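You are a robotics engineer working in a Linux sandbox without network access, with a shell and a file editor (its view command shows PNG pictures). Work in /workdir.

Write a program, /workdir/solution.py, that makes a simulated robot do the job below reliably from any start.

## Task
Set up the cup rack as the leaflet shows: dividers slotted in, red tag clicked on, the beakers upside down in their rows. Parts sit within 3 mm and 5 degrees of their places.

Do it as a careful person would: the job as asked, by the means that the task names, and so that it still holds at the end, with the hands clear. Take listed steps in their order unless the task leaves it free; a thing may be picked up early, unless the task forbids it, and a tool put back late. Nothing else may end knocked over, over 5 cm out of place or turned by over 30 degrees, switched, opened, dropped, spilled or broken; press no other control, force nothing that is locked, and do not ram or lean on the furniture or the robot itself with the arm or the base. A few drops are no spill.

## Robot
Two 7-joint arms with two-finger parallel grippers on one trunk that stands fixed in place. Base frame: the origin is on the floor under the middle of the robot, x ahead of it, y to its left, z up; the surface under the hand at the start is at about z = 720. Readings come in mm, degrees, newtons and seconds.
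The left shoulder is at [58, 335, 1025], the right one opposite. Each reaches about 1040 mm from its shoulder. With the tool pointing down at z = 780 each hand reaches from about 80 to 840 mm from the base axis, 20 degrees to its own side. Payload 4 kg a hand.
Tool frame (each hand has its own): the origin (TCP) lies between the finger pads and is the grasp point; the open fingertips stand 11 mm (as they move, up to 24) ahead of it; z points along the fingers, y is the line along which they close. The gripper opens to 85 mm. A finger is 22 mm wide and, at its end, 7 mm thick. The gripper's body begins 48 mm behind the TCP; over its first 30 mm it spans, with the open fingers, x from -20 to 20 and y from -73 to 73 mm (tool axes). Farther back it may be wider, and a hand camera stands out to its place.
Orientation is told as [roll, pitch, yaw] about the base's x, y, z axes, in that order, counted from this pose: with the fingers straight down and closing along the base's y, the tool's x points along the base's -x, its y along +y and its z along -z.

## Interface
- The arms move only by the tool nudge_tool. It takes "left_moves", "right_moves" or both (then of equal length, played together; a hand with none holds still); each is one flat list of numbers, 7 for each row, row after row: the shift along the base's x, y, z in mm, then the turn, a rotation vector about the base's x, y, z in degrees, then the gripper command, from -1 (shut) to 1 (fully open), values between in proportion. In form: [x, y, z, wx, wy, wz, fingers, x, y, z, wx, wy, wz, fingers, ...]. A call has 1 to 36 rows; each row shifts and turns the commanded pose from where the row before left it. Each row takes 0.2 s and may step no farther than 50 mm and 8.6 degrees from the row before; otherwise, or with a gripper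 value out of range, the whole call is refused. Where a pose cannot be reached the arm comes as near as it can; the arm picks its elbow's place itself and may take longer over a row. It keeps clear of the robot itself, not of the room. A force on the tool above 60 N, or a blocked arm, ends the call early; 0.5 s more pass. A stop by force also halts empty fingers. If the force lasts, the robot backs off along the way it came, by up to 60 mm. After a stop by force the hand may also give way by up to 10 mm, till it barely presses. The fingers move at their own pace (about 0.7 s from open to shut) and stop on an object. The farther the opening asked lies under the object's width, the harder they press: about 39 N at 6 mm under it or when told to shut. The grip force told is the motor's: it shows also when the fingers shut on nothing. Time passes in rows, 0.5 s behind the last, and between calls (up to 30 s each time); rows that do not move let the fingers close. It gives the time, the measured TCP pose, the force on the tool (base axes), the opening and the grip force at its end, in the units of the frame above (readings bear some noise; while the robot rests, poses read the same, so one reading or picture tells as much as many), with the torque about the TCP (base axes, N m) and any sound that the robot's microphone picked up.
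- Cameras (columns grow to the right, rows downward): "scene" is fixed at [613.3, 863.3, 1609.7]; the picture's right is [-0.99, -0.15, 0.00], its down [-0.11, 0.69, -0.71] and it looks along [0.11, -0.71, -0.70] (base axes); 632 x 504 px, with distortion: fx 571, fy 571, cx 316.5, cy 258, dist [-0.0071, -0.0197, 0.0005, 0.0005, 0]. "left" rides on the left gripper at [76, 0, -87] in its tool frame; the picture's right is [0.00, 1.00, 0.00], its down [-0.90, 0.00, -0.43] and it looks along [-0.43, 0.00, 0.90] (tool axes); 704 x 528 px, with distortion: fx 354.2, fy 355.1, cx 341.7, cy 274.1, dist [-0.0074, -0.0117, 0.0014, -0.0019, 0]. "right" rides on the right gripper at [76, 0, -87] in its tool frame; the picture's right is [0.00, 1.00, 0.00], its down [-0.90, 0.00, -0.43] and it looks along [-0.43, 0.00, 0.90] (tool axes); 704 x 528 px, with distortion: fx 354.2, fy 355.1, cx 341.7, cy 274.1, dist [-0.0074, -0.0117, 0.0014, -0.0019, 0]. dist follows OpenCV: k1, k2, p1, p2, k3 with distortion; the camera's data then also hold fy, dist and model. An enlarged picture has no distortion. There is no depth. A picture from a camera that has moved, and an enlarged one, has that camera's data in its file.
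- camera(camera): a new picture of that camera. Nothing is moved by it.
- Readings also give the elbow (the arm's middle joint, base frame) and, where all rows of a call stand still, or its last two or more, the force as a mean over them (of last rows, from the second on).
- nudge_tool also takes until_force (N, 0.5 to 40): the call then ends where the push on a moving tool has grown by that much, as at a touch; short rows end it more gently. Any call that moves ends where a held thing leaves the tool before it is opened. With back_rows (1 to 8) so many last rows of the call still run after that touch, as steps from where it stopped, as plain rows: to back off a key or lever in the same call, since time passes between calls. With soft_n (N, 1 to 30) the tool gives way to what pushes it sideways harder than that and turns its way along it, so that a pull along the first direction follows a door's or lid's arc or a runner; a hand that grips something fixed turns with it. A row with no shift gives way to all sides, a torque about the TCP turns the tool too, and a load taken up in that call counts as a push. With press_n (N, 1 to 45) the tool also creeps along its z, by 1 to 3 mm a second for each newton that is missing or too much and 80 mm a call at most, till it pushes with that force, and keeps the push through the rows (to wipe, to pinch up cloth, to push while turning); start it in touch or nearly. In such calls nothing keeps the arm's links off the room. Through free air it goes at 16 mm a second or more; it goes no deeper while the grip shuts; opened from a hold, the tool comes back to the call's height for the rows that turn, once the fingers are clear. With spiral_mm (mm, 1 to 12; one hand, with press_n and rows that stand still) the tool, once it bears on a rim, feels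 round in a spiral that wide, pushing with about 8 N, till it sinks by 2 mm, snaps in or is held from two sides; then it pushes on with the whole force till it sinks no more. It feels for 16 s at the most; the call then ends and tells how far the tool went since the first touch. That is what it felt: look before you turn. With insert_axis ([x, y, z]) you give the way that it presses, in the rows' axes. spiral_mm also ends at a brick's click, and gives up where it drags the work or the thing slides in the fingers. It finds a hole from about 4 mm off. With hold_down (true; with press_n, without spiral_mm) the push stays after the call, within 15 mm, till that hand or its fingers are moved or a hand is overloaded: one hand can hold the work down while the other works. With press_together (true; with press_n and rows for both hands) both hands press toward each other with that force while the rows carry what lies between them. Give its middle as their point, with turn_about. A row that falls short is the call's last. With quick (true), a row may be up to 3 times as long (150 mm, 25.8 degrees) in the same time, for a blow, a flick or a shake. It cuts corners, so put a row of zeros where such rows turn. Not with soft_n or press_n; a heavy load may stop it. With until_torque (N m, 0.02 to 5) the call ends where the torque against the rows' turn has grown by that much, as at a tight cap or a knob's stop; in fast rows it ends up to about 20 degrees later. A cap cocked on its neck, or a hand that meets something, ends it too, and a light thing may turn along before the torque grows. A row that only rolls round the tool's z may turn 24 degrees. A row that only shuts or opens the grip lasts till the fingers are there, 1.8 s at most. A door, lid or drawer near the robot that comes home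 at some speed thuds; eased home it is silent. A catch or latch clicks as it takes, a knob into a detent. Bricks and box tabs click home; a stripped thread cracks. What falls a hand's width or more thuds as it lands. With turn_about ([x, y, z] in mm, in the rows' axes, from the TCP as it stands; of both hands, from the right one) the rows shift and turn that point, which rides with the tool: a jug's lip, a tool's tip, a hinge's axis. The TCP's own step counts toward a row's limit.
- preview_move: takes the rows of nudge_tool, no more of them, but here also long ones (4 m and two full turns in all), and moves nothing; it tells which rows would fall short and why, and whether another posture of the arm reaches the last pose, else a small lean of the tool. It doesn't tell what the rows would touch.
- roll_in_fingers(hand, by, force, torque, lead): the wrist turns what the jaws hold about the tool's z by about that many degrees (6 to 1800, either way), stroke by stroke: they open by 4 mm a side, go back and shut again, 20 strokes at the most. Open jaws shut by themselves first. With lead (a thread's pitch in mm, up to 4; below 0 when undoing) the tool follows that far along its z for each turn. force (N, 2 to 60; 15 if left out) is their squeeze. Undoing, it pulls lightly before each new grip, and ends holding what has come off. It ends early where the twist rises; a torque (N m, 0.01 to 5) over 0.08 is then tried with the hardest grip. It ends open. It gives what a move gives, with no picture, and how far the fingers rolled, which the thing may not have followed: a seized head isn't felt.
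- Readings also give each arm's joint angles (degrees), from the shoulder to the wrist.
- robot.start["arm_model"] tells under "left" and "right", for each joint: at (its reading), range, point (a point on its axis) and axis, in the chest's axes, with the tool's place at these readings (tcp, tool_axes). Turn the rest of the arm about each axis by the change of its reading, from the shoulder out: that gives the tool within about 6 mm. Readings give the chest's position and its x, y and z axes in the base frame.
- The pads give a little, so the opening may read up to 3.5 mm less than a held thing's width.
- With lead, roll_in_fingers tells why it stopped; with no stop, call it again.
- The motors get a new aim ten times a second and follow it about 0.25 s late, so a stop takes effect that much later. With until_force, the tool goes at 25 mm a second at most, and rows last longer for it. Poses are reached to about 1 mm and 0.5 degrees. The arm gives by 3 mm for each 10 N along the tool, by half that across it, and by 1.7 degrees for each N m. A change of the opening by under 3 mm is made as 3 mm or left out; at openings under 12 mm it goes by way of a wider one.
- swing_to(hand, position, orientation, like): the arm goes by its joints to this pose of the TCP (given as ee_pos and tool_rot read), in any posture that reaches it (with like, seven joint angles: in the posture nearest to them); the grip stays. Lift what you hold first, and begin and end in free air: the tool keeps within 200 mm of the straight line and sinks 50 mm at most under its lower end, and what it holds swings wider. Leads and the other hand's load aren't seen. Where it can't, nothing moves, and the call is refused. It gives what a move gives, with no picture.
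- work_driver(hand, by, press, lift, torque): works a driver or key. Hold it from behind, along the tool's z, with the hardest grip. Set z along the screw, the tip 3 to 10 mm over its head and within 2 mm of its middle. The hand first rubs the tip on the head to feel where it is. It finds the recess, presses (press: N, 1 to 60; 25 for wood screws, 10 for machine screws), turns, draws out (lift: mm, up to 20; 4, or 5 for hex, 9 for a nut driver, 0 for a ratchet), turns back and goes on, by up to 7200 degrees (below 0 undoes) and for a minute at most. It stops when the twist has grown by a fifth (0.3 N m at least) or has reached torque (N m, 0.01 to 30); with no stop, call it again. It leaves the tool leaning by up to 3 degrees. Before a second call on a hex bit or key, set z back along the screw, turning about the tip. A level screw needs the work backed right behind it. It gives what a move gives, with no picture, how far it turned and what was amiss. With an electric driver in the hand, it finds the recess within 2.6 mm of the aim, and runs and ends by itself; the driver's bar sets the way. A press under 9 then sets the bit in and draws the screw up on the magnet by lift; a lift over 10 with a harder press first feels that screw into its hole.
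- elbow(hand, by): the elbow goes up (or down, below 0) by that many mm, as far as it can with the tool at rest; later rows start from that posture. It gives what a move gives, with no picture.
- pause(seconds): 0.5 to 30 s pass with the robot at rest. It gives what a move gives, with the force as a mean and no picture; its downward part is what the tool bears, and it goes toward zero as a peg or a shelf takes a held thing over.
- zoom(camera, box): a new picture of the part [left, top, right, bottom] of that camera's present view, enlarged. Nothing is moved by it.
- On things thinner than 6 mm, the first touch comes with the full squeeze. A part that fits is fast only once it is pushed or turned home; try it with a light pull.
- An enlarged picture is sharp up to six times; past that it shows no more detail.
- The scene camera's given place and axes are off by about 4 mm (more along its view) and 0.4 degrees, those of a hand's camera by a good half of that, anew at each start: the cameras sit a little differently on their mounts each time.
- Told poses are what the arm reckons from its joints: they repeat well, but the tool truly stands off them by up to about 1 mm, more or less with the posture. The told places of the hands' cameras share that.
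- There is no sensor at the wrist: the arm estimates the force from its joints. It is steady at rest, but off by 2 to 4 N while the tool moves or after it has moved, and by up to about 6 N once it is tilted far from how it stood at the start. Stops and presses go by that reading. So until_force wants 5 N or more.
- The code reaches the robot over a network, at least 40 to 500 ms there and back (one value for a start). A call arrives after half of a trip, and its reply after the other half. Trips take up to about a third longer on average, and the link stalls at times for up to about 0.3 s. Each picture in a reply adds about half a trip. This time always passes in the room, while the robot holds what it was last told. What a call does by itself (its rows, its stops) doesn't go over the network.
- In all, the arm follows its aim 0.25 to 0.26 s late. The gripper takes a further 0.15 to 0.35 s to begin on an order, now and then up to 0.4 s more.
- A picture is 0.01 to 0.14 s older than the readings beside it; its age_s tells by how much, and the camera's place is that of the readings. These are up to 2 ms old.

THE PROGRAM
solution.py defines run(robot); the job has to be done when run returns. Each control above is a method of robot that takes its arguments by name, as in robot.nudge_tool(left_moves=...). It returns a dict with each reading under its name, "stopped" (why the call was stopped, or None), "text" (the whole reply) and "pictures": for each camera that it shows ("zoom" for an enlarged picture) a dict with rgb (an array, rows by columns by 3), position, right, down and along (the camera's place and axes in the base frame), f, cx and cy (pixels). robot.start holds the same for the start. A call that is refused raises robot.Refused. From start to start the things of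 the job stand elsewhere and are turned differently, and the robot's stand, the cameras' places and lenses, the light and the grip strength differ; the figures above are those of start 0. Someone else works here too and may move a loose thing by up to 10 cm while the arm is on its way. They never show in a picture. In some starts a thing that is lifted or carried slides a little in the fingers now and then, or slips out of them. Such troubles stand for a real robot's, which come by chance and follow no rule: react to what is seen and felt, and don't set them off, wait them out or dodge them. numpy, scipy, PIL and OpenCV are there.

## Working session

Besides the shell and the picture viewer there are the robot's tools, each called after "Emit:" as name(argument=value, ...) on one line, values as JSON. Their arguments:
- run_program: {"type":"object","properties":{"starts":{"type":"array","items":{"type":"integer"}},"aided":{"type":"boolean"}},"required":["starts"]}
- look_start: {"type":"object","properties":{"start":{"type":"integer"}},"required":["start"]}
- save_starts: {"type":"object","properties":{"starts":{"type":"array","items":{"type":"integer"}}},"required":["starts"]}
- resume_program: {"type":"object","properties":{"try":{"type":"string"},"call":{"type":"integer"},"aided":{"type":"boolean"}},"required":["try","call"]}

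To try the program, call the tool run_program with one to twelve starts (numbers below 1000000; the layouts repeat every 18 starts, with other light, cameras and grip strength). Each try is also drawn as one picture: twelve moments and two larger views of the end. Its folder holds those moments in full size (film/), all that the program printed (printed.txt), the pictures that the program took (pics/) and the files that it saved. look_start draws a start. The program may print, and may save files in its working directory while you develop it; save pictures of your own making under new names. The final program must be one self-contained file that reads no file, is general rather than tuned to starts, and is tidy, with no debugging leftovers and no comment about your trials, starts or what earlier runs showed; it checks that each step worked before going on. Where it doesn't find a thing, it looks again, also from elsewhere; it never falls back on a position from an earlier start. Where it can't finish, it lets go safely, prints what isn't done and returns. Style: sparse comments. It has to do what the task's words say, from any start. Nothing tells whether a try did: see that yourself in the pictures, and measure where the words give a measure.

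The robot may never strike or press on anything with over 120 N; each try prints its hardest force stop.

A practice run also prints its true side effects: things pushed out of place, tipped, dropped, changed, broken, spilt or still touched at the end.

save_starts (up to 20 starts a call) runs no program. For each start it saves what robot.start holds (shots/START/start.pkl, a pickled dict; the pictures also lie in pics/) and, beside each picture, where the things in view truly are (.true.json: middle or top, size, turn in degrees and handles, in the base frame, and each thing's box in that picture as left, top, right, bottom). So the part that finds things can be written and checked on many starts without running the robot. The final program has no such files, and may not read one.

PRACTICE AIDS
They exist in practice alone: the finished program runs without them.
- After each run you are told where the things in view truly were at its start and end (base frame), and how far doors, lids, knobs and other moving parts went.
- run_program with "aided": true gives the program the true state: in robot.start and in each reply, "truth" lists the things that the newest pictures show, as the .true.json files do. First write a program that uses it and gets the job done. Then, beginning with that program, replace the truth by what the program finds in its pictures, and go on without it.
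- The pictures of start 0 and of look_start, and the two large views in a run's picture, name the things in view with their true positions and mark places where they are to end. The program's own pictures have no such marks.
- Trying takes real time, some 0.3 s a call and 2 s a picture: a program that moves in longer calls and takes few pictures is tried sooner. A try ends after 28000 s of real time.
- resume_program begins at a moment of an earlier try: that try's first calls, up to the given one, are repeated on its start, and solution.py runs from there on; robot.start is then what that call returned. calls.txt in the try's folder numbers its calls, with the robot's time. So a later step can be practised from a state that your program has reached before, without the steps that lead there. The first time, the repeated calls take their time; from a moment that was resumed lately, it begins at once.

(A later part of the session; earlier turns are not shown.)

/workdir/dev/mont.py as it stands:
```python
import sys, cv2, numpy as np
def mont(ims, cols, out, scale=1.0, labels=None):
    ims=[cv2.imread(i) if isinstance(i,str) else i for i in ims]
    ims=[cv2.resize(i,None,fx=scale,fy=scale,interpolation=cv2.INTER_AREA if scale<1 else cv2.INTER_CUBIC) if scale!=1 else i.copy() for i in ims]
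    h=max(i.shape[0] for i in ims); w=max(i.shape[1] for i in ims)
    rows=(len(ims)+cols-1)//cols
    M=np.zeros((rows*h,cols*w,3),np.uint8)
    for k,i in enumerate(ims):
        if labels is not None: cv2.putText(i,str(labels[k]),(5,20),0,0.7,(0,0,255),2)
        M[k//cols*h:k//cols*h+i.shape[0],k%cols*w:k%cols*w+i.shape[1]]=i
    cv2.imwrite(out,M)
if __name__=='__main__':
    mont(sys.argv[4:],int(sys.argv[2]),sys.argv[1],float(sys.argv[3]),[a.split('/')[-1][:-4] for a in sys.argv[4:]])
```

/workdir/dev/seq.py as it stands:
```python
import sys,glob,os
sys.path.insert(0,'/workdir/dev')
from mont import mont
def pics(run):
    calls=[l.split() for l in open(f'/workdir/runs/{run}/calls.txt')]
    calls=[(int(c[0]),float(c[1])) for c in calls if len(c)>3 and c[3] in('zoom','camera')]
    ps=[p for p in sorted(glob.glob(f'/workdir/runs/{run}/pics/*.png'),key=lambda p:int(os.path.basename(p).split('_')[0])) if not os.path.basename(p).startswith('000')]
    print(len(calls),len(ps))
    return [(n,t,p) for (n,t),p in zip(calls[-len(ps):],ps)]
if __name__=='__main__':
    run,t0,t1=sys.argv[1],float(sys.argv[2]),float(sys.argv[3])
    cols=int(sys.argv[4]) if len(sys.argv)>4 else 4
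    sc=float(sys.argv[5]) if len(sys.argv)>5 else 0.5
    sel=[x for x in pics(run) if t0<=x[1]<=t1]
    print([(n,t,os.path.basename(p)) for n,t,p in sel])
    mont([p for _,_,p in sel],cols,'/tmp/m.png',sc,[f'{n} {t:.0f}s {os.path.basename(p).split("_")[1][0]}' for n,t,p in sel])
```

```bash
cd /workdir && cat dev/src/b_model.py dev/src/d_find.py | cut -c1-200
```

```text
# ---------------------------------------------------------------- the things

# The rack's frame lies under its middle: x along the rows, y from the tag's side to the back.
RACK_HALF, RACK_WALL, RACK_FLOOR, RACK_RIM = np.array([142.5, 108.0]), 6.0, 8.0, 54.0
MESH = (RACK_HALF - RACK_WALL) / [12, 9]
PITCH = 69.0
TONGUE = np.array([100.0, -117.0])
LEDGE, LEDGE_TOP, TONGUE_TOP = np.array([100.0, -116.5]), 34.0, 49.0
TRAY_HALF, TRAY_FLOOR, TRAY_RIM = np.array([147.5, 112.5]), 6.0, 17.0
RING, BRINK = (15.5, 18.7), 21.6
ROWS = ("brown", "green", "white")
DIVIDERS = ("long", "short")
# A part's frame lies in its middle, with z up as it sits in the rack.
HALF = {"long": (135.5, 1.5, 21), "short": (101, 1.5, 21), "tag": (15, 6, 15), **dict.fromkeys(ROWS, (28, 28, 37))}
TAPER = 0.085
FLIP = np.diag([1.0, -1.0, -1.0, 1.0])
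NOTCHES = {"long": grid((-PITCH, 0, PITCH), [0], [12]), "short": grid((-PITCH / 2, PITCH / 2), [0], [-12])}


def ring(count):
    angle = np.linspace(0, 2 * np.pi, count, endpoint=False)
    return np.c_[np.cos(angle), np.sin(angle), 0 * angle]


@functools.cache
def corners(kind):
    half = np.array(HALF[kind], float)
    if kind in ROWS:
        return np.vstack([ring(24) * (half[0] - TAPER * (z + half[2])) + z * Z for z in (-half[2], half[2] - 1)])
    signs = grid((-1, 1), (-1, 1), (-1, 1))
    if kind in DIVIDERS:
        return np.vstack([signs * (half - 3 * axis) for axis in (X, Z)])
    rounding = np.where(signs[:, 2:] > 0, 0.9, 0.4)
    return np.vstack([signs * (half - rounding * (1 - axis)) for axis in (X, Y, Z)])


@functools.cache
def surface(kind, count):
    """Points spread evenly over a part, and their normals."""
    hull = ConvexHull(corners(kind))
    a, b, c = hull.points[hull.simplices].transpose(1, 0, 2)
    areas = np.cumsum(np.linalg.norm(np.cross(b - a, c - a), axis=1))
    k = np.searchsorted(areas, (np.arange(count) + 0.5) / count * areas[-1])
    u, v = np.sort(np.arange(count)[:, None] * [0.7549, 0.5698] % 1).T[..., None]
    return u * a[k] + (v - u) * b[k] + (1 - v) * c[k], hull.equations[k, :3]


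@dataclass(eq=False)
class Part:
    """A stray is a part that doesn't stand or lie as it did at first."""
    kind: str
    pose: np.ndarray
    stray: bool = False

    @property
    def half(self):
        return np.array(HALF[self.kind], float)

    @property
    def place(self):
        return self.pose[:3, 3]

    def solid(self, pose=None):
        return Solid(self.pose if pose is None else pose, self.half, TAPER if self.kind in ROWS else 0.0)

    def freedom(self, play):
        """Shifts along and turns about its axes that move its ends by about `play`."""
        return np.r_[np.full(3, play), np.degrees(play / np.sqrt((self.half ** 2).sum() - self.half ** 2))]

    def outskirts(self, pose=None):
        return apply(self.pose if pose is None else pose, corners(self.kind))


@dataclass(eq=False)
class Seat:
    """Where a part belongs, in the rack's frame; for a beaker, also where it was seen and how far off it may be left."""
    name: str
    kind: str
    pose: np.ndarray
    filled: bool = False
    seen: np.ndarray = None
    play: float = 1.6


def seats():
    level = RACK_FLOOR + 21
    for name, row in (("back", 0.5), ("front", -0.5)):
        yield Seat(f"{name} long divider", "long", frame((0, row * PITCH, level)))
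    for name, column in (("right", 1), ("middle", 0), ("left", -1)):
        yield Seat(f"{name} short divider", "short", frame((column * PITCH, 0, level), 90 * Z))
    yield Seat("red tag", "tag", frame((*TONGUE, LEDGE_TOP + 15)))
    for row, colour in enumerate(ROWS):
        for column in range(4):
            place = ((column - 1.5) * PITCH, (1 - row) * PITCH, RACK_FLOOR + 37)
            yield Seat(f"{colour} beaker {column + 1}", colour, frame(place))


def rim_solids(pose, half, wall, height):
    (a, b), (c, d) = half, half - wall
    spans = [((-a, a), (k * d, k * b)) for k in (-1, 1)] + [((k * c, k * a), (-b, b)) for k in (-1, 1)]
    return [block(pose, xs, ys, (0, height)) for xs, ys in spans]


def rack_solids(pose):
    return rim_solids(pose, RACK_HALF, RACK_WALL, RACK_RIM) + [
        block(pose, *(LEDGE[:, None] + [[-18, 18], [-8.5, 8.5]]), (LEDGE_TOP - 4, LEDGE_TOP)),
        block(pose, *(TONGUE[:, None] + [[-11, 11], [-2, 2]]), (LEDGE_TOP, TONGUE_TOP)),
        block(pose, (-RACK_HALF[0], RACK_HALF[0]), (-RACK_HALF[1], RACK_HALF[1]), (0, RACK_FLOOR))]


def tray_solids(pose):
    return rim_solids(pose, TRAY_HALF, 4.0, TRAY_RIM) + [Solid(raised(pose, 3), np.r_[TRAY_HALF, 3])]


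def clip_solids(divider):
    return [block(divider, (x - 8, x + 8), (-5.5, 5.5), (-21, -7)) for x in (-65, 65)]


# ---------------------------------------------------------------- the robot's shape and kinematics

CAMERA = np.array([76.0, 0.0, -87.0])
CAMERA_LEAN = 25.5
WRIST = 309.5
FULL_OPENING = 85.0
TOOL_DOWN = np.diag([-1.0, 1.0, -1.0])


def tool_pose(place, towards, tilt):
    """The tool with its camera on the side `towards` and its fingers leaning that way by `tilt`."""
    return frame(place, towards * Z) @ frame(turn=-tilt * Y) @ frame(turn=180 * X)


def fingertip(opening):
    return float(np.interp(opening, [25, 40, 55, 70, 85], [24.5, 23, 20.5, 16.5, 11]))


def jaw_solids(pose, opening):
    w, tip = opening / 2, fingertip(opening)
    solids = [block(pose, (-20, 20), (-40, 40), (-92, -48))]
    for k in (-1, 1):
        solids += [block(pose, (-11, 11), (k * w, k * (w + 7)), (tip - 38, tip)),
                   block(pose, (-11, 11), (k * (w + 7), k * (w + 13)), (tip - 40, tip - 6)),
                   block(pose, (-15, 15), (k * w, k * (w + 32)), (tip - 60, tip - 42)),
                   block(pose, (-19, 19), (k * w / 2, k * (64 + w / 4)), (-92, tip - 60))]
    return solids


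def hand_solids(pose, opening):
    return jaw_solids(pose, opening) + [
        block(pose, (-38, 38), (-38, 38), (-200, -92)), block(pose, (-55, -28), (-18, 18), (-123, -82)),
        block(pose, (64, 102), (-20, 20), (-118, -82)), block(pose, (38, 83), (-50, 50), (-178, -130))]


HAND_BEADS = np.array([[0, 0, 0, 26], [0, 40, -55, 36], [0, -40, -55, 36], [0, 0, -120, 52], [82, 0, -100, 27],
                       [58, 25, -155, 33], [58, -25, -155, 33], [0, 0, -185, 42], [0, 0, -245, 44]], float)
UPPER_ARM, FOREARM = np.array([0.35, 0.6, 0.8, 1.0]), np.array([0.25, 0.5, 0.75, 1.0])
BEAD_RADII = np.r_[np.full(4, 50.0), np.full(4, 47.0), HAND_BEADS[:, 3]]
TRUNK = [block(np.eye(4), (-80, 30), (-50, 50), (0, 1700)), block(np.eye(4), (-80, 80), (-90, 90), (1400, 1600)),
         block(np.eye(4), (-100, 180), (-470, 470), (0, 745))]


class Arm:
    """One arm's kinematics, for many postures at once, and its latest readings."""

    def __init__(self, side, start):
        model, chest = start["arm_model"][side], np.array(start["chest position"], float)
        self.side = side
        self.zero, self.limits = np.array(model["at"], float), np.array(model["range"], float)
        self.pivots, self.axes = np.array(model["point"]) + chest, unit(np.array(model["axis"], float))
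        self.tool = frame(np.array(model["tcp"]) + chest)
        self.tool[:3, :3] = Rotation.from_matrix(np.array(model["tool_axes"]).T).as_matrix()
        self.shoulder = self.pivots[1]
        self.lens, self.camera_error, self.calibrated = View(start["pictures"][side]), np.zeros(3), False
        self.hanging, self.drift = 0.0, np.zeros(3)
        self.read(start)
        self.aim, self.opening = self.pose, self.width
        self.calibrate(start["pictures"][side])
        self.lens.shift(inverse(self.pose))

    def calibrate(self, picture):
        """Measures where the camera sits, in the first picture that shows the open fingers clearly."""
        error = None if self.calibrated or self.width < 80 else camera_error(View(picture), self.pose, self.width)
        if error is not None:
            self.camera_error, self.calibrated = error, True

    def read(self, reply):
        if f"{self.side}_ee_pos" in reply:
            self.pose = frame(reply[f"{self.side}_ee_pos"])
            self.pose[:3, :3] = Rotation.from_euler("xyz", reply[f"{self.side}_tool_rot"], degrees=True).as_matrix() @ TOOL_DOWN
            self.joints = np.array(reply[f"{self.side}_joint angles"], float)
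            self.width = reply[f"{self.side}_gripper_width"]
            self.force = np.array(reply[f"{self.side}_ft_force"], float)

    def chain(self, joints):
        """Tool poses, joint points and joint axes for rows of joint angles."""
        angle = np.radians(joints - self.zero)[..., None, None]
        turn, shift = np.tile(np.eye(3), (len(joints), 1, 1)), np.zeros((len(joints), 3))
        points, axes = [], []
        for i, (pivot, axis) in enumerate(zip(self.pivots, self.axes)):
            points.append(turn @ pivot + shift)
            axes.append(turn @ axis)
            cross = np.cross(np.eye(3), axis)
            turn = turn @ (np.eye(3) + np.sin(angle[:, i]) * cross + (1 - np.cos(angle[:, i])) * cross @ cross)
            shift = points[-1] - turn @ pivot
        pose = np.tile(np.eye(4), (len(joints), 1, 1))
        pose[:, :3, :3], pose[:, :3, 3] = turn @ self.tool[:3, :3], turn @ self.tool[:3, 3] + shift
        return pose, np.stack(points, 1), np.stack(axes, 1)

    def solve(self, joints, goals, rounds):
        """Least joint motion towards the goals, as the arm itself moves; gives the joints and what is left."""
        for _ in range(rounds):
            pose, points, axes = self.chain(joints)
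            shift, turn = step_between(pose, goals)
            miss = np.c_[shift, 300 * np.radians(turn)]
            jacobian = np.concatenate([np.cross(axes, pose[:, None, :3, 3] - points), 300 * axes], 2)
            normal = jacobian.transpose(0, 2, 1) @ jacobian + 100 * np.eye(6)
            move = np.degrees(jacobian @ np.linalg.solve(normal, miss[..., None]))[..., 0]
            joints = joints + move / np.maximum(1, abs(move).max(1, keepdims=True) / 20)
        return joints, np.linalg.norm(miss, axis=1)

    def trace(self, joints, paths):
        """Joint angles along straight runs between the poses of each path, and whether it stays in reach."""
        track, reached = [joints], np.ones(len(joints), bool)
        for k in range(paths.shape[1] - 1):
            shift, turn = step_between(paths[:, k], paths[:, k + 1])
            count = int(max(np.linalg.norm(shift, axis=1).max() / 35, np.linalg.norm(turn, axis=1).max() / 10)) + 1
            for t in np.arange(1, count + 1) / count:
                goals = paths[:, k].copy()
                goals[:, :3, 3] += t * shift
                goals[:, :3, :3] = Rotation.from_rotvec(t * turn, degrees=True).as_matrix() @ goals[:, :3, :3]
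                joints, miss = self.solve(joints, goals, 3)
                reached &= miss < 3
                track.append(joints)
        return np.stack(track, 1), reached

    def postures(self, goals):
        """Several postures for each goal: (goals, postures, joints) and which of them reach it."""
        seeds = np.array([[0, 40, swivel, 70, roll, bend, 0] for swivel in (-60, -25, 0, 25, 60)
                          for roll, bend in ((0, 45), (90, 45), (-90, 45), (0, -30))], float)
        joints, goals = np.tile(seeds, (len(goals), 1)), np.repeat(goals, len(seeds), 0)
        _, points, _ = self.chain(joints)
        wanted = goals[:, :3, 3] - WRIST * goals[:, :3, 2] - self.shoulder
        joints[:, 0] = (heading(wanted.T) - heading((points[:, 5] - self.shoulder).T)) * self.axes[0, 2]
        joints, miss = self.solve(joints, goals, 25)
        return ((joints + 180) % 360 - 180).reshape(-1, len(seeds), 7), miss.reshape(-1, len(seeds)) < 1

    def slack(self, joints):
        """Degrees to the nearest end of a joint's range."""
        return np.minimum(joints - self.limits[:, 0], self.limits[:, 1] - joints).min(-1)

    def beads(self, joints):
        """Middles of the balls that stand for the arm, for rows of joint angles."""
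        pose, points, _ = self.chain(np.atleast_2d(joints))
        shoulder, elbow, wrist = (points[:, None, i] for i in (1, 3, 5))
        hand = HAND_BEADS[:, :3] @ pose[:, :3, :3].transpose(0, 2, 1) + pose[:, None, :3, 3]
        return np.concatenate([shoulder + (elbow - shoulder) * UPPER_ARM[:, None],
                               elbow + (wrist - elbow) * FOREARM[:, None], hand], 1)

    def lag(self):
        """The sideways shift that makes up for most of what the hand stands off its aim."""
        return 0.75 * np.clip((self.aim - self.pose)[:3, 3], -3, 3) * [1, 1, 0]

    @property
    def now(self):
        return self.beads(self.joints)

    def solids(self):
        links = [Solid(frame(p), np.full(3, 0.9 * r)) for p, r in zip(self.now[0], BEAD_RADII)]
        return hand_solids(self.pose, self.width) + links[:8] + links[-2:]


def bead_gaps(a, b):
    """Gaps between each ball of one track and the nearest ball of another."""
    d = np.linalg.norm(a[:, :, None] - b.reshape(-1, 3), axis=-1) - np.tile(BEAD_RADII, len(b))
    return d.min(-1) - BEAD_RADII


# ---------------------------------------------------------------- finding things

def rectangle(middle, half, z, sign=1):
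    (x, y), (a, b) = middle, half
    return ([((x - a, y + k * b, z), (x + a, y + k * b, z), sign * k * Y) for k in (-1, 1)] +
            [((x + k * a, y - b, z), (x + k * a, y + b, z), sign * k * X) for k in (-1, 1)])


def mesh_lines():
    for i, j, k in itertools.product(range(-11, 12), range(-8, 9), (-1, 1)):
        x, y = MESH * [i, j]
        if (i + j) % 2:
            yield (x + 1.5 * k, y, RACK_FLOOR), (x + 1.5 * k, y + MESH[1], RACK_FLOOR), k * X
        else:
            yield (x, y + 1.5 * k, RACK_FLOOR), (x + MESH[0], y + 1.5 * k, RACK_FLOOR), k * Y


RIM_LINES = rectangle((0, 0), RACK_HALF, RACK_RIM) + rectangle((0, 0), RACK_HALF - RACK_WALL, RACK_RIM, -1)
RIM_EDGES = edge_lines(RIM_LINES, 4, "log", 1.0)
RIM_SIDES = [edge_lines(RIM_LINES[k::4], 4, "log", 1.0) for k in range(4)]
MESH_EDGES = edge_lines(mesh_lines(), 12, "log", 2.0, 0.3)
TRAY_EDGES = edge_lines(rectangle((0, 0), TRAY_HALF, TRAY_RIM - 1, -1), 6, "log", 3.0)
LEDGE_EDGES = edge_lines(rectangle(LEDGE, (18, 8.5), LEDGE_TOP) + rectangle(TONGUE, (9.5, 2), TONGUE_TOP), 2, "log", 1.0)
# Expected errors along and about the base's axes of a thing that stands on a known level.
STANDING = (4, 4, 0.3, 0, 0, 2)


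def camera_error(view, tool, width):
    """How far the hand's camera sits from its told place, in the tool's axes, by the grey sides of the pads."""
    sides, ends = [], []
    for k in (-1, 1):
        inner, outer = k * (width / 2 + 1.4), k * (width / 2 + 6.7)
        sides += [((11, inner, -22), (11, inner, 4), -k * Y), ((11, outer, -22), (11, outer, -2), k * Y)]
        ends += [((x, inner + 0.6 * k, -26.3), (x, outer - 2 * k, -26.3), -X) for x in (7, 11)]
    edges = [(view, edge_lines(lines, spacing, "log", 1.5)) for lines, spacing in ((sides, 1), (ends, 0.3))]
    fits = [fit(lambda _: edges, tool @ frame(shift), (4, 4, 4, 0, 0, 0), (2.5, 1.5, 1, 0.5))
< truncated lines 315-407 >
...t + ([outline(view, part.kind, pose)] if part.stray or not foot else []):
                yield view, edges.only(view.shows(apply(pose, edges.points), screens))
    return lambda pose: list(sight(pose))


def fit_part(views, part, freedom, reaches, screens=(), level=False, slack=0.0):
    return fit(sight_of(views, part, screens), part.pose, freedom, reaches, level, slack)


def fit_lean(views, beaker, axis):
    """A beaker's pose if it may have swung about the axis, with its foot staying in place."""
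    sight, foot = sight_of(views, replace(beaker, stray=True), ()), apply(beaker.pose, 37 * Z)
    fits = [fit(sight, pivoted(beaker.pose, foot, angle * axis), (3, 3, 3, 4, 4, 0), (6, 4, 2, 1.5)) for angle in range(-32, 33, 8)]
    log("  lean", [f"{apart(f[0], beaker.pose)[1]:.0f}:{f[1]:.2f}" for f in fits])  #DBG
    return max(fits, key=lambda f: f[1] - 0.004 * apart(f[0], beaker.pose)[1])


def coloured(view, part, screens=()):
    """Whether the view has the part's colour wherever it would show the part's upper half."""
    points = apply(part.pose, 0.8 * surface(part.kind, 200)[0])
    points = points[view.shows(points, screens) & (points[:, 2] > part.place[2])]
    return not len(points) or view.read(COLOUR[part.kind], view.project(points)).mean() > (0.55 if part.kind == "white" else 0.72)


def find_dividers(view, z):
    """Dividers that stand on edge, by their bright top at the level z."""
    below = frame(view.on_level([view.middle], z)[0])
    light, points = view.flat("b", below, (330, 330), 1.0)
    blue = cv2.morphologyEx(view.flat("blue", below, (330, 330), 1.0)[0], cv2.MORPH_TOPHAT, np.ones((41, 41))) > 22
    ridge = cv2.morphologyEx(light, cv2.MORPH_TOPHAT, cv2.getStructuringElement(cv2.MORPH_ELLIPSE, (9, 9)))
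    spots = points[blue & (ridge > 0.12 * light) & (ridge > 10)][:, :2]
    angle = np.radians(np.arange(0, 180, 0.5))
    normals, found = np.c_[np.cos(angle), np.sin(angle)], []
    for _ in range(10):
        if len(spots) < 150:
            break
        across = (spots - below[:2, 3]) @ normals.T
        votes = np.array([np.convolve(np.bincount((a + 500).astype(int), minlength=1000), [1, 1, 1], "same") for a in across.T])
        k, offset = np.unravel_index(votes.argmax(), votes.shape)
        near = abs(across[:, k] + 499.5 - offset)
        line, spots = spots[near < 2.5], spots[near > 5]
        way = np.linalg.svd(line - line.mean(0), full_matrices=False)[2][0]
        along = np.sort((line - line.mean(0)) @ way)
        run = max(np.split(along, np.flatnonzero(np.diff(along) > 15) + 1), key=len)
        for kind in DIVIDERS:
            part = Part(kind, frame((*line.mean(0) + way * (run[0] + run[-1]) / 2, z - 21), heading(way) * Z))
            beyond = apply(part.pose, grid((-part.half[0] - 12, part.half[0] + 12), [0], [21]))
            if abs(np.ptp(run) - 2 * part.half[0] + 3) < 12 and view.shows(beyond).all():
                found.append(part)
    fits = [fit_part([view], p, STANDING, (4, 3), [q.solid() for q in found if q is not p], level=True) for p in found]
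    log("  divider shares", [round(f[1], 2) for f in fits])  #DBG
    return [Part(p.kind, pose) for p, (pose, share) in zip(found, fits) if share > 0.6]


def beaker_colour(view, top):
    u, v = np.clip(view.project(top + 12 * ring(24)), 0, view.size - 1).astype(int).T
    r, g, b = np.median(view.rgb[v, u], axis=0)
    if g > 1.12 * r and g > 1.1 * b:
        return "green"
    if r > 1.25 * g and g > b:
        return "brown"
    return "white" if min(r, g, b) > max(70, 0.68 * max(r, g, b)) else None


def find_beakers(view, z):
    """Beakers that stand upside down, by the bare ring of their foot at the level z."""
    below, found = frame(view.on_level([view.middle], z)[0]), []
    for colour in ROWS:
        image, points = view.flat(f"{colour} ring", below, (260, 260), 1.0)

        def around(radius, angle):
            shift = np.float32([[1, 0, radius * np.cos(angle)], [0, 1, radius * np.sin(angle)]])
            return cv2.warpAffine(image, shift, image.shape[::-1])

        steps = [around(17.1, a) - np.maximum(around(13.5, a), around(20.6, a)) for a in np.radians(np.arange(0, 360, 22.5))]
        score = np.sort(steps, axis=0)[4]
        for top in points[(score == ndimage.maximum_filter(score, 25)) & (score > 2.5)]:
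            if beaker_colour(view, top) == colour:
                part = Part(colour, frame(top - 37 * Z))
                part.pose, share = fit_part([view], part, (3, 3, 3, 0, 0, 0), (2, 1.5, 1))
                if share > 0.6:
                    found.append(part)
    return found


class Evidence:
    """What a view says for (1) and against (-1) a part that isn't known yet, on a coarse grid of pixels."""
    STEP = 3

    def __init__(self, view, kind, world):
        axes = [np.arange(0, n, self.STEP) for n in view.size]
        self.view, self.kind, self.pixels = view, kind, grid(*axes).reshape(*map(len, axes), 2)
        rays = view.rays(self.pixels.reshape(-1, 2))
        known = [p.solid() for p in world.loose + world.seated() if COLOUR[p.kind] == COLOUR[kind]]
        self.points = view.on_level(self.pixels.reshape(-1, 2), TABLE + (35 if kind in ROWS else 15)).reshape(*map(len, axes), 3)
        self.pitch = self.STEP / view.scale(self.points)
        self.depth = depths(view.eye, rays, world.solids() + view.screens).reshape(self.pitch.shape)
        self.soft = self.say = 2 * view.read(COLOUR[kind], self.pixels) - 1

        def behind(solids, margin=0.0):
            return np.isfinite(depths(view.eye, rays, solids, margin)).reshape(self.pitch.shape)

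        if kind == "white":
            self.weigh_greys([behind([floor]) for floor in world.floors()])
            known += view.screens + rack_solids(world.rack)[:4] + [p.solid() for p in world.loose + world.seated() if p.kind in ROWS]
        elif kind in ROWS:
            # The bare ring and the glare on the glaze don't speak against a beaker.
            self.say[(self.say < 0) & ~self.wider(self.say < 0, 30)] = 0
        explained = behind(known, 2.5)
        self.say[explained] = np.minimum(self.say[explained], 0)

    def weigh_greys(self, floors):
        """Grey counts where it is lighter than what lies behind, wider than the rack's bars and not as wide as a wall."""
        light, grey = self.view.read("light", self.pixels), self.say > -0.1
        table = grey & ~np.any(floors, axis=0)
        bright = grey & (light > 1.2 * np.median(light[table]) if table.any() else False)
        self.say[grey] = (bright & ~self.wider(bright, 80))[grey]
        for floor in filter(np.any, floors):
            self.say[floor & self.wider(grey & (light > 1.4 * np.percentile(light[floor], 30)), 9)] = 1

    def wider(self, mask, width):
        """The parts of the mask that are wider than that."""
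        core = ndimage.distance_transform_edt(mask) * self.pitch > width / 2
        return mask & core.any() & (ndimage.distance_transform_edt(~core) * self.pitch < 0.6 * width)

    def blur(self, by, place):
        self.soft = ndimage.gaussian_filter(self.say, by * self.view.scale(place) / self.STEP)

    def votes(self, points):
        cells = np.moveaxis(self.view.project(points) / self.STEP, -1, 0)
        depth = ndimage.map_coordinates(self.depth, cells, order=0)
        return ndimage.map_coordinates(self.soft, cells, order=1) * ((points - self.view.eye) @ self.view.axes[:, 2] < depth + 4)

    def places(self):
        """Patches of the part's colour, those first that are most like it in size."""
        labels, _ = ndimage.label(self.say > 0.5, np.ones((3, 3)))
        size, found = 4 * HALF[self.kind][0] * HALF[self.kind][2], []
        for label in np.flatnonzero(np.bincount(labels.ravel()) > 3)[1:]:
            share = np.sum(self.pitch[labels == label] ** 2) / size
            if 0.1 < share < 3:
                found.append((abs(np.log(share)), self.points[labels == label].mean(0)))
        return [place for _, place in sorted(found, key=lambda f: f[0])]


class Silhouettes:
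    """Views of a place, and the pose in which a part best covers the patches of its colour in them."""

    def __init__(self, world, kind, place):
        span = 1.3 * np.linalg.norm(HALF[kind]) + 40
        self.world, self.kind, self.place, self.step = world, kind, place, 1 + span / 90
        self.evidence, self.leads = [], []
        self.low = np.array([*place[:2] - span, TABLE - 20])
        axes = [np.arange(a, b, self.step) for a, b in zip(self.low, [*place[:2] + span, TABLE + (160 if kind in ROWS else 75 + span / 3)])]
        self.points = grid(*axes)
        near = [s for s in world.solids() if s.distance(place) < 1.5 * span]
        self.gaps = clearance(self.points, near).reshape(*map(len, axes))
        self.votes = np.minimum(self.gaps.ravel() + 1.5, 0) - (self.gaps.ravel() > 2 * max(HALF[kind]) + 10)

    @property
    def views(self):
        return [e.view for e in self.evidence]

    def add(self, view):
        self.evidence.append(Evidence(view, self.kind, self.world))
        self.votes += self.evidence[-1].votes(self.points)

    def score(self, kind, turns, places, count):
        points, normals = (p @ np.swapaxes(turns, -1, -2) for p in surface(kind, count))
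        points, cover = points + places[..., None, :], 0.0
        for e in self.evidence:
            facing = np.maximum((unit(e.view.eye - points) * normals).sum(-1), 0)
            cover += 4 * e.votes(points) * facing * (e.view.scale(points) / e.view.scale(self.place)) ** 2
        gaps = ndimage.map_coordinates(self.gaps, np.moveaxis((points - self.low) / self.step, -1, 0), order=1, cval=-11)
        sunk = np.maximum(-1.5 - gaps, 0) * ((kind not in ROWS) | (surface(kind, count)[1][:, 2] > -0.9))
        afloat = np.maximum(abs(gaps).min(-1) - 8, 0)
        return (cover / len(self.evidence) - 0.4 * sunk).mean(-1) - 0.05 * afloat

    def best(self, kind):
        """A part of this kind at the best pose that a random search finds, and its score."""
        rng, part = np.random.default_rng(0), Part(kind, np.eye(4), True)
        order = np.argsort(-self.votes - 0.3 * rng.random(len(self.votes)))
        a, b = rng.choice(self.points[order[:max(50, (self.votes > self.votes.max() - 0.6).sum())]], (2, 3000))
        length = unit(a - b + rng.normal(size=a.shape))
        across = unit(np.cross(length, rng.normal(size=a.shape)))
        turns, places = np.stack([length, across, np.cross(length, across)], -1), (a + b) / 2
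        for k, lead in enumerate(self.leads):
            turns[k], places[k] = lead[:3, :3], lead[:3, 3]
        strides = part.freedom(1) * np.r_[(part.half / part.half.min()) ** 0.3, 1, 1, 1]
        for spread, count, detail in ((10, 120, 80), (6, 60, 120), (4, 30, 200), (2.5, 16, 300), (1.5, 8, 500), (0.8, 4, 800)):
            for e in self.evidence:
                e.blur(0.3 * spread, self.place)
            kept = np.argsort(-self.score(kind, turns, places, detail))[:count]
            turns, places = turns[kept], places[kept]
            for _ in range(10):
                noise = rng.normal(0, spread * strides, (count, 12, 6)) * (rng.random((count, 12, 6)) < 0.5)
                noise[:, 0] = 0
                tried = turns[:, None] @ Rotation.from_rotvec(noise[..., 3:].reshape(-1, 3), degrees=True).as_matrix().reshape(count, 12, 3, 3)
                moved = places[:, None] + noise[..., :3] @ np.swapaxes(turns, -1, -2)
                scores = self.score(kind, tried, moved, detail)
                turns, places = (x[np.arange(count), scores.argmax(1)] for x in (tried, moved))
        k = scores.max(1).argmax()
        part.pose[:3, :3], part.pose[:3, 3] = turns[k], places[k]
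        self.leads += [part.pose @ frame(shift * PITCH / 2 * X) for shift in (-1, 0, 1)]
        return part, scores.max()


def notch_sign(view, kind, pose, screens):
    """How clearly the notches show where this pose of a divider has them; below 0 where they are lacking."""
    marks = [0.0]
    for notch in NOTCHES[kind]:
        points = apply(pose, notch + grid(np.arange(-12, 12.1, 0.5), [0], (-4, -2, 0, 2, 4)))
        if view.shows(points, screens).mean() > 0.9:
            profile = view.read("blue", view.project(points)).reshape(-1, 5).mean(1)
            beside = np.median(np.r_[profile[:10], profile[-10:]])
            marks.append(np.clip(1 - profile[12:-12].min() / max(beside, 10), 0, 1) - 0.2)
    return 4 * sum(marks) * abs(unit(local(pose, view.eye))[1])


def mouth_sign(view, pose, screens):
    """How clearly the seam on the tag's face and the dark of its mouth show where this pose has them."""
    eye = local(pose, view.eye)
    face = apply(pose, grid(np.arange(-11, 11.1, 0.25), [6 * np.sign(eye[1])], np.arange(-1, 7.05, 0.1)))
    profile = view.read("light", view.project(face)).reshape(-1, 81).mean(0)
    seam = abs(ndimage.gaussian_filter1d(profile, 1.5) - ndimage.gaussian_filter1d(profile, 6))[28:53].max()
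    slot, lips = (apply(pose, grid(np.arange(-8, 9), np.sign(eye[1]) * np.array(ys), [-15.1])) for ys in ([0.5, 1.5], [3.6, 4.2]))
    visible = unit(eye + 15 * Z)[2] < -0.2 and view.shows(slot, screens, 0).mean() > 0.7
    slot, lips = (np.median(view.read("r", view.project(p))) for p in (slot, lips))
    return np.log(seam + 0.1) * (abs(unit(eye)[1]) > 0.35) + 6 * max(0.0, 0.8 - slot / lips) * visible


def upside_down(views, part, screens):
    """Whether the views clearly show a divider's notches at its other edge."""
    as_is, flipped = (sum(notch_sign(view, part.kind, pose, screens) for view in views) for pose in (part.pose, part.pose @ FLIP))
    log(f"  notches {as_is:.1f} {flipped:.1f}")  #DBG
    return flipped > max(as_is, 0) + 1.5


def judge(views, part, screens):
    """The part fitted to the views, how well they bear its outline out, and how much speaks for its way round."""
    def fit_from(pose):
        return fit_part(views, replace(part, pose=pose), part.freedom(4), (8, 5, 4, 3), screens, slack=1.5)

    part, shares, sign = replace(part, pose=fit_from_afar(fit_from, part.pose, part.freedom(10), 0.88)[0]), [], 0.0
    for view in views:
        pose, share = fit_part([view], part, (2, 2, 2, *part.freedom(0.5)[3:]), (3, 2), screens)
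        shares.append(share)
        if part.kind in ROWS:
            sign += (share - 0.5) * sum(len(edges.points) for _, edges in sight_of([view], part, screens)(pose)) / 20
        else:
            sign += mouth_sign(view, pose, screens) if part.kind == "tag" else notch_sign(view, part.kind, pose, screens)
    return part, np.mean(np.sort(shares)[-2:]), sign


def ways_round(views, part, screens):
    """The verdicts on a part in each way round that has about its outline, the likeliest first."""
    turns = [frame(turn=90 * k * Y) for k in range(4)] if part.kind == "tag" else [np.eye(4), FLIP]
    return sorted((judge(views, replace(part, pose=part.pose @ turn), screens) for turn in turns), key=lambda verdict: -verdict[2])
```

```bash
cd /workdir && python3 dev/seq.py 057_start429 735 790 3 0.7
```

```text
124 124
[(274, 739.2, '319_right.png'), (286, 769.5, '332_right.png'), (287, 769.9, '333_left.png'), (296, 785.9, '342_right.png'), (297, 786.3, '343_left.png')]
```

View /tmp/m.png

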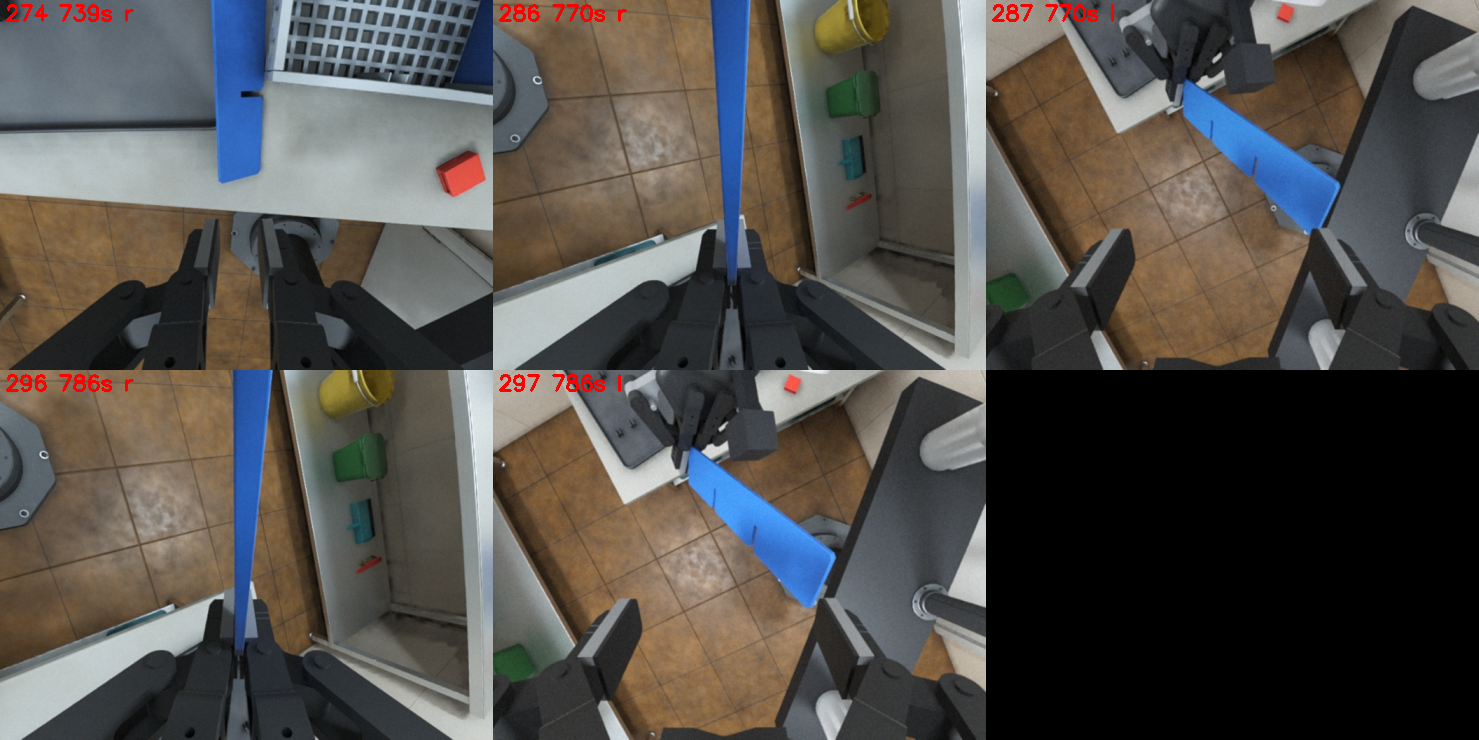

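```bash
cd /workdir && grep -n "def fit_from_afar" -A14 dev/src/*.py | cut -d- -f3- ; grep -n "^def fit(" -A48 dev/src/c_view.py; grep -n "def outline" -B1 -A40 dev/src/d_find.py; cat dev/x_dbg.py; ls runs/057_start429/*.pkl
```

```text
dev/src/c_view.py:178:def fit_from_afar(fit_from, pose, spread, enough):
    """The fit from a pose or, if too few edges bear that out, the best one from many starts around it."""
    best = fit_from(pose)
    if best[1] < enough:
        offsets = np.random.default_rng(0).uniform(-1, 1, (40, 6)) * spread
        other = max((fit_from(pose @ frame(e[:3], e[3:])) for e in offsets), key=lambda f: f[1])
        best = other if other[1] > best[1] + 0.08 else best
    return best

140:def fit(sight, pose, freedom, reaches, level=False, slack=0.0):
141-    """Moves a model onto the edges in one or more views.
142-
143-    sight(pose) lists (view, edges); freedom is the expected error along and about the pose's own axes,
144-    or with `level` the base's; each view may be off by about `slack` on its own.
145-    Gives the new pose and the share of the edge points that bear it out.
146-    """
147-    axes, start, share = inverse(placed_at(pose, (0, 0, 0))) if level else np.eye(4), pose, 0.0
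148-    for reach in reaches:
149-        rows, misses, spreads, weights, total, seen = [], [], [], [], 0, sight(pose)
150-        for view, edges in seen:
151-            if not len(edges.points):
152-                continue
153-            own = np.eye(len(seen))[[v for v, _ in seen].index(view)]
154-            normal, offset, found = snap(view, edges, pose, reach)
155-            points = apply(pose, edges.points)
156-            uv, scale = view.project(points), view.scale(points)
157-            moved = [view.project(apply(pose @ axes @ frame(*np.split(0.01 * e, 2)) @ axes.T, edges.points)) for e in np.eye(6)]
158-            slopes = np.stack([((m - uv) * normal).sum(1) * 100 for m in moved], 1)
159-            rows.append(np.c_[slopes, np.kron(own, normal * scale[:, None])][found])
160-            misses.append(offset[found])
161-            spreads.append(np.maximum(0.3 * reach * scale, 0.7)[found])
162-            weights.append(np.full(found.sum(), edges.weight))
163-            total += len(points)
164-        if not sum(map(len, misses)):
165-            return pose, 0.0
166-        rows, misses, spreads, weights = map(np.concatenate, (rows, misses, spreads, weights))
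167-        prior = np.maximum(np.r_[freedom, np.full(2 * len(seen), slack)], 1e-3) ** -2
168-        drift = np.concatenate([*step_between(np.eye(4), axes.T @ inverse(start) @ pose @ axes), np.zeros(2 * len(seen))])
169-        move = 0 * drift
170-        for widen in (3, 2, 1, 1, 1):
171-            w = weights / spreads ** 2 / (1 + ((misses - rows @ move) / (widen * spreads)) ** 2) ** 2
172-            move = np.linalg.solve(rows.T * w @ rows + np.diag(prior), rows.T * w @ misses - prior * drift)
173-        pose = pose @ axes @ frame(move[:3], move[3:6]) @ axes.T
174-        share = (abs(misses - rows @ move) < 2 * spreads).sum() / total
175-    return pose, share
176-
177-
178-def fit_from_afar(fit_from, pose, spread, enough):
179-    """The fit from a pose or, if too few edges bear that out, the best one from many starts around it."""
180-    best = fit_from(pose)
181-    if best[1] < enough:
182-        offsets = np.random.default_rng(0).uniform(-1, 1, (40, 6)) * spread
183-        other = max((fit_from(pose @ frame(e[:3], e[3:])) for e in offsets), key=lambda f: f[1])
184-        best = other if other[1] > best[1] + 0.08 else best
185-    return best
186-
96-
97:def outline(view, kind, pose):
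98-    """The edges that bound a part in this view."""
99-    points = corners(kind)
100-    hull = points[ConvexHull(view.project(apply(pose, points))).vertices]
101-    eye, lines = local(pose, view.eye), []
102-    for a, b in zip(hull, np.roll(hull, -1, 0)):
103-        out = unit(np.cross(b - a, a - eye))
104-        if np.linalg.norm(b - a) > 2.5:
105-            lines.append((a + 0.6 * unit(b - a), b - 0.6 * unit(b - a), out * np.sign(out @ a)))
106-    if kind in DIVIDERS:
107-        return edge_lines(lines, 0.7, OUTLINE[kind], 3.0)
108-    return edge_lines(lines, 1.0 if kind == "tag" else 2.5, OUTLINE[kind], 1.2 if kind == "white" else 2.5)
109-
110-
111-def ring_edges(colour):
112-    out = ring(48)
113-    return Edges(np.r_[out * RING[0], out * RING[1]] + 37 * Z, np.tile(np.cross(Z, out), (2, 1)), np.r_[-out, out], f"{colour} ring", 1.2)
114-
115-
116-def foot_edges(view, colour, pose):
117-    """The ring of a beaker's foot or, where that is lost in the glare, its brink."""
118-    out = ring(48)
119-    if colour == "white" and np.median(view.read("b", view.project(apply(pose, out * np.mean(RING) + 37 * Z)))) > 240:
120-        return Edges(out * BRINK + 37 * Z, np.cross(Z, out), out, "light", 2.0)
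121-    return ring_edges(colour)
122-
123-
124-def sight_of(views, part, screens):
125-    """The part's edges in each view: its outline, or the foot if it is a beaker; both for a stray beaker."""
126-    def sight(pose):
127-        for view in views:
128-            from_above = part.kind in ROWS and unit(local(pose, view.eye) - 37 * Z)[2] > 0.25
129-            foot = [foot_edges(view, part.kind, pose)] if from_above else []
130-            for edges in foot + ([outline(view, part.kind, pose)] if part.stray or not foot else []):
131-                yield view, edges.only(view.shows(apply(pose, edges.points), screens))
132-    return lambda pose: list(sight(pose))
133-
134-
135-def fit_part(views, part, freedom, reaches, screens=(), level=False, slack=0.0):
136-    return fit(sight_of(views, part, screens), part.pose, freedom, reaches, level, slack)
137-

import pickle as _pk, copy as _cp
def _plain(o):
    if isinstance(o, (list, tuple)): return type(o)(map(_plain, o))
    if isinstance(o, dict): return {k: _plain(v) for k, v in o.items()}
    if isinstance(o, ConvexHull): return {'__hull': o.points}
    if type(o).__name__ in ('Part', 'Seat', 'Solid', 'World', 'Arm', 'View', 'Job'):
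        return {'__c': type(o).__name__, 'd': {k: _plain(v) for k, v in o.__dict__.items() if k not in ('robot', 'rgb', 'layers')}}
    return o
def _rich(o):
    if isinstance(o, (list, tuple)): return type(o)(map(_rich, o))
    if isinstance(o, dict):
        if '__hull' in o: return ConvexHull(o['__hull'])
        if '__c' in o:
            x = object.__new__(globals()[o['__c']]); x.__dict__.update(_rich(o['d'])); return x
        return {k: _rich(v) for k, v in o.items()}
    return o
def checkpoint(job, name='state'):
    d = _plain(job); load = d['d']['load']
    d['d']['load'] = load and dict(arm=job.arms.index(load.arm), part=_plain(load.part), hold=load.hold.__dict__, origin=load.origin, path=load.path)
    d['d']['troubled'] = name != 'state'
    _pk.dump(d, open(f'{name}_{job.calls:03d}.pkl', 'wb')); log(f'CHECKPOINT {job.calls}')
_fit, _fits = fit, [0]
def fit(sight, pose, freedom, reaches, level=False, slack=0.0):
    out, share = _fit(sight, pose, freedom, reaches, level, slack)
    if _fits[0]: return out, share
    for view, edges in sight(out):
        if getattr(view, 'n', None) is None or not len(edges.points): continue
        if not hasattr(view, 'im'): view.im = np.ascontiguousarray(view.rgb[..., ::-1]).astype(np.uint8)
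        for u, v in view.project(apply(out, edges.points)):
            cv2.circle(view.im, (int(u * 16), int(v * 16)), 9, (0, 255, 255) if edges.layer != 'log' else (0, 0, 255), -1, cv2.LINE_AA, 4)
        cv2.imwrite(f'fit_{view.n:03d}.jpg', view.im, [cv2.IMWRITE_JPEG_QUALITY, 92])
    return out, share
_afar = fit_from_afar
def fit_from_afar(fit_from, pose, spread, enough):
    _fits[0] += 1
    out = _afar(fit_from, pose, spread, enough)
    _fits[0] -= 1
    fit_from(out[0])
    return out
def begin(robot):
    if globals().get('STATE'):
        import base64
        job = _rich(_pk.loads(base64.b64decode(STATE))); job.robot = robot
        for a in job.arms:
            a.read(robot.start); a.__dict__.setdefault('drift', np.zeros(3)); a.__dict__.setdefault('calibrated', bool(a.camera_error.any()))
            if apart(a.aim, a.pose)[0] > 8: a.aim, a.opening = a.pose, a.width
        if job.load:
            l = job.load; job.load = Load(job.arms[l['arm']], l['part'], Hold(**l['hold']), l['origin'], l['path'])
        if getattr(job, 'troubled', False): globals()['RECOVER'] = True
        job.calls = 0; job.misses = 0; job.__dict__.setdefault('breakage', False); job.__dict__.setdefault('last', {k: v[-1] for k, v in job.hints.items() if v}); job.__dict__.setdefault('stands', [p.place for p in job.world.loose if not p.stray])
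        return job
    return Job(robot)
_refit = Job.refit_rack
def refit_rack(self, view, screens=(), landmarks=()):
    _fits[0] += 1
    pose = _refit(self, view, screens, landmarks)
    _fits[0] -= 1
    if pose is not None: fit_rack(view, pose, [p.solid() for p in self.world.loose + self.world.seated()] + list(screens))
    return pose
Job.refit_rack = refit_rack

def audit(job):
    """true errors, in aided runs"""
    w = job.world
    if "truth" not in job.robot.start or globals().get("UNTIL"): return
    view = job.look_down(w.rack[:3, 3] + 60 * Z)
    arm = min(job.arms, key=lambda a: np.linalg.norm(apply(a.pose, CAMERA) - view.eye))
    rack = job.refit_rack(view)
    truth = {}
    for x in (-70, 70):
        pts = apply(w.rack, grid((x - 50, x + 50), (-90, 90), [80]))
        px = view.project(pts)
        r = job.call("zoom", camera=arm.side, box=[int(v) for v in np.r_[np.maximum(px.min(0), 0), np.minimum(px.max(0), view.size - 1)]])
        t = r.get("truth") or []
        for k in (t.get("things", []) if isinstance(t, dict) else t): truth[tuple(k["centre"])] = k
    div = [np.array(c) for c, k in truth.items() if "divider" in k["name"]]
    if len(div) == 5:
        true = frame((*np.mean(div, 0)[:2], TABLE), heading(w.rack[:3, 0]) * Z)
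        out = []
        for s in w.seats[6:]:
            p, share = fit_part([view], Part(s.kind, rack @ s.pose), SEATED[s.kind], (6, 4, 2))
            mine = local(rack @ s.pose, p[:3, 3])[:2]
            c = min((local(true @ s.pose, c) for c, k in truth.items() if "beaker" in k["name"]), key=np.linalg.norm)
            out.append(f"{np.linalg.norm(c):.1f}")
            log("audit", s.name, "true", c, "mine", mine)
        log("TRUE", " ".join(out))

runs/057_start429/state_008.pkl
runs/057_start429/state_079.pkl
runs/057_start429/state_174.pkl
runs/057_start429/state_208.pkl
runs/057_start429/state_228.pkl
runs/057_start429/trouble_017.pkl
runs/057_start429/trouble_088.pkl
runs/057_start429/trouble_181.pkl
runs/057_start429/trouble_238.pkl
runs/057_start429/trouble_258.pkl
runs/057_start429/trouble_338.pkl
runs/057_start429/trouble_380.pkl
runs/057_start429/trouble_415.pkl
runs/057_start429/trouble_450.pkl
```

```bash
cd /workdir && ls runs/057_start429/fit_28* runs/057_start429/fit_29*; python3 dev/mont.py /tmp/m.png 2 1.0 runs/057_start429/fit_286.jpg runs/057_start429/fit_287.jpg runs/057_start429/fit_296.jpg runs/057_start429/fit_297.jpg
```

```text
runs/057_start429/fit_286.jpg
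runs/057_start429/fit_287.jpg
runs/057_start429/fit_296.jpg
runs/057_start429/fit_297.jpg
```

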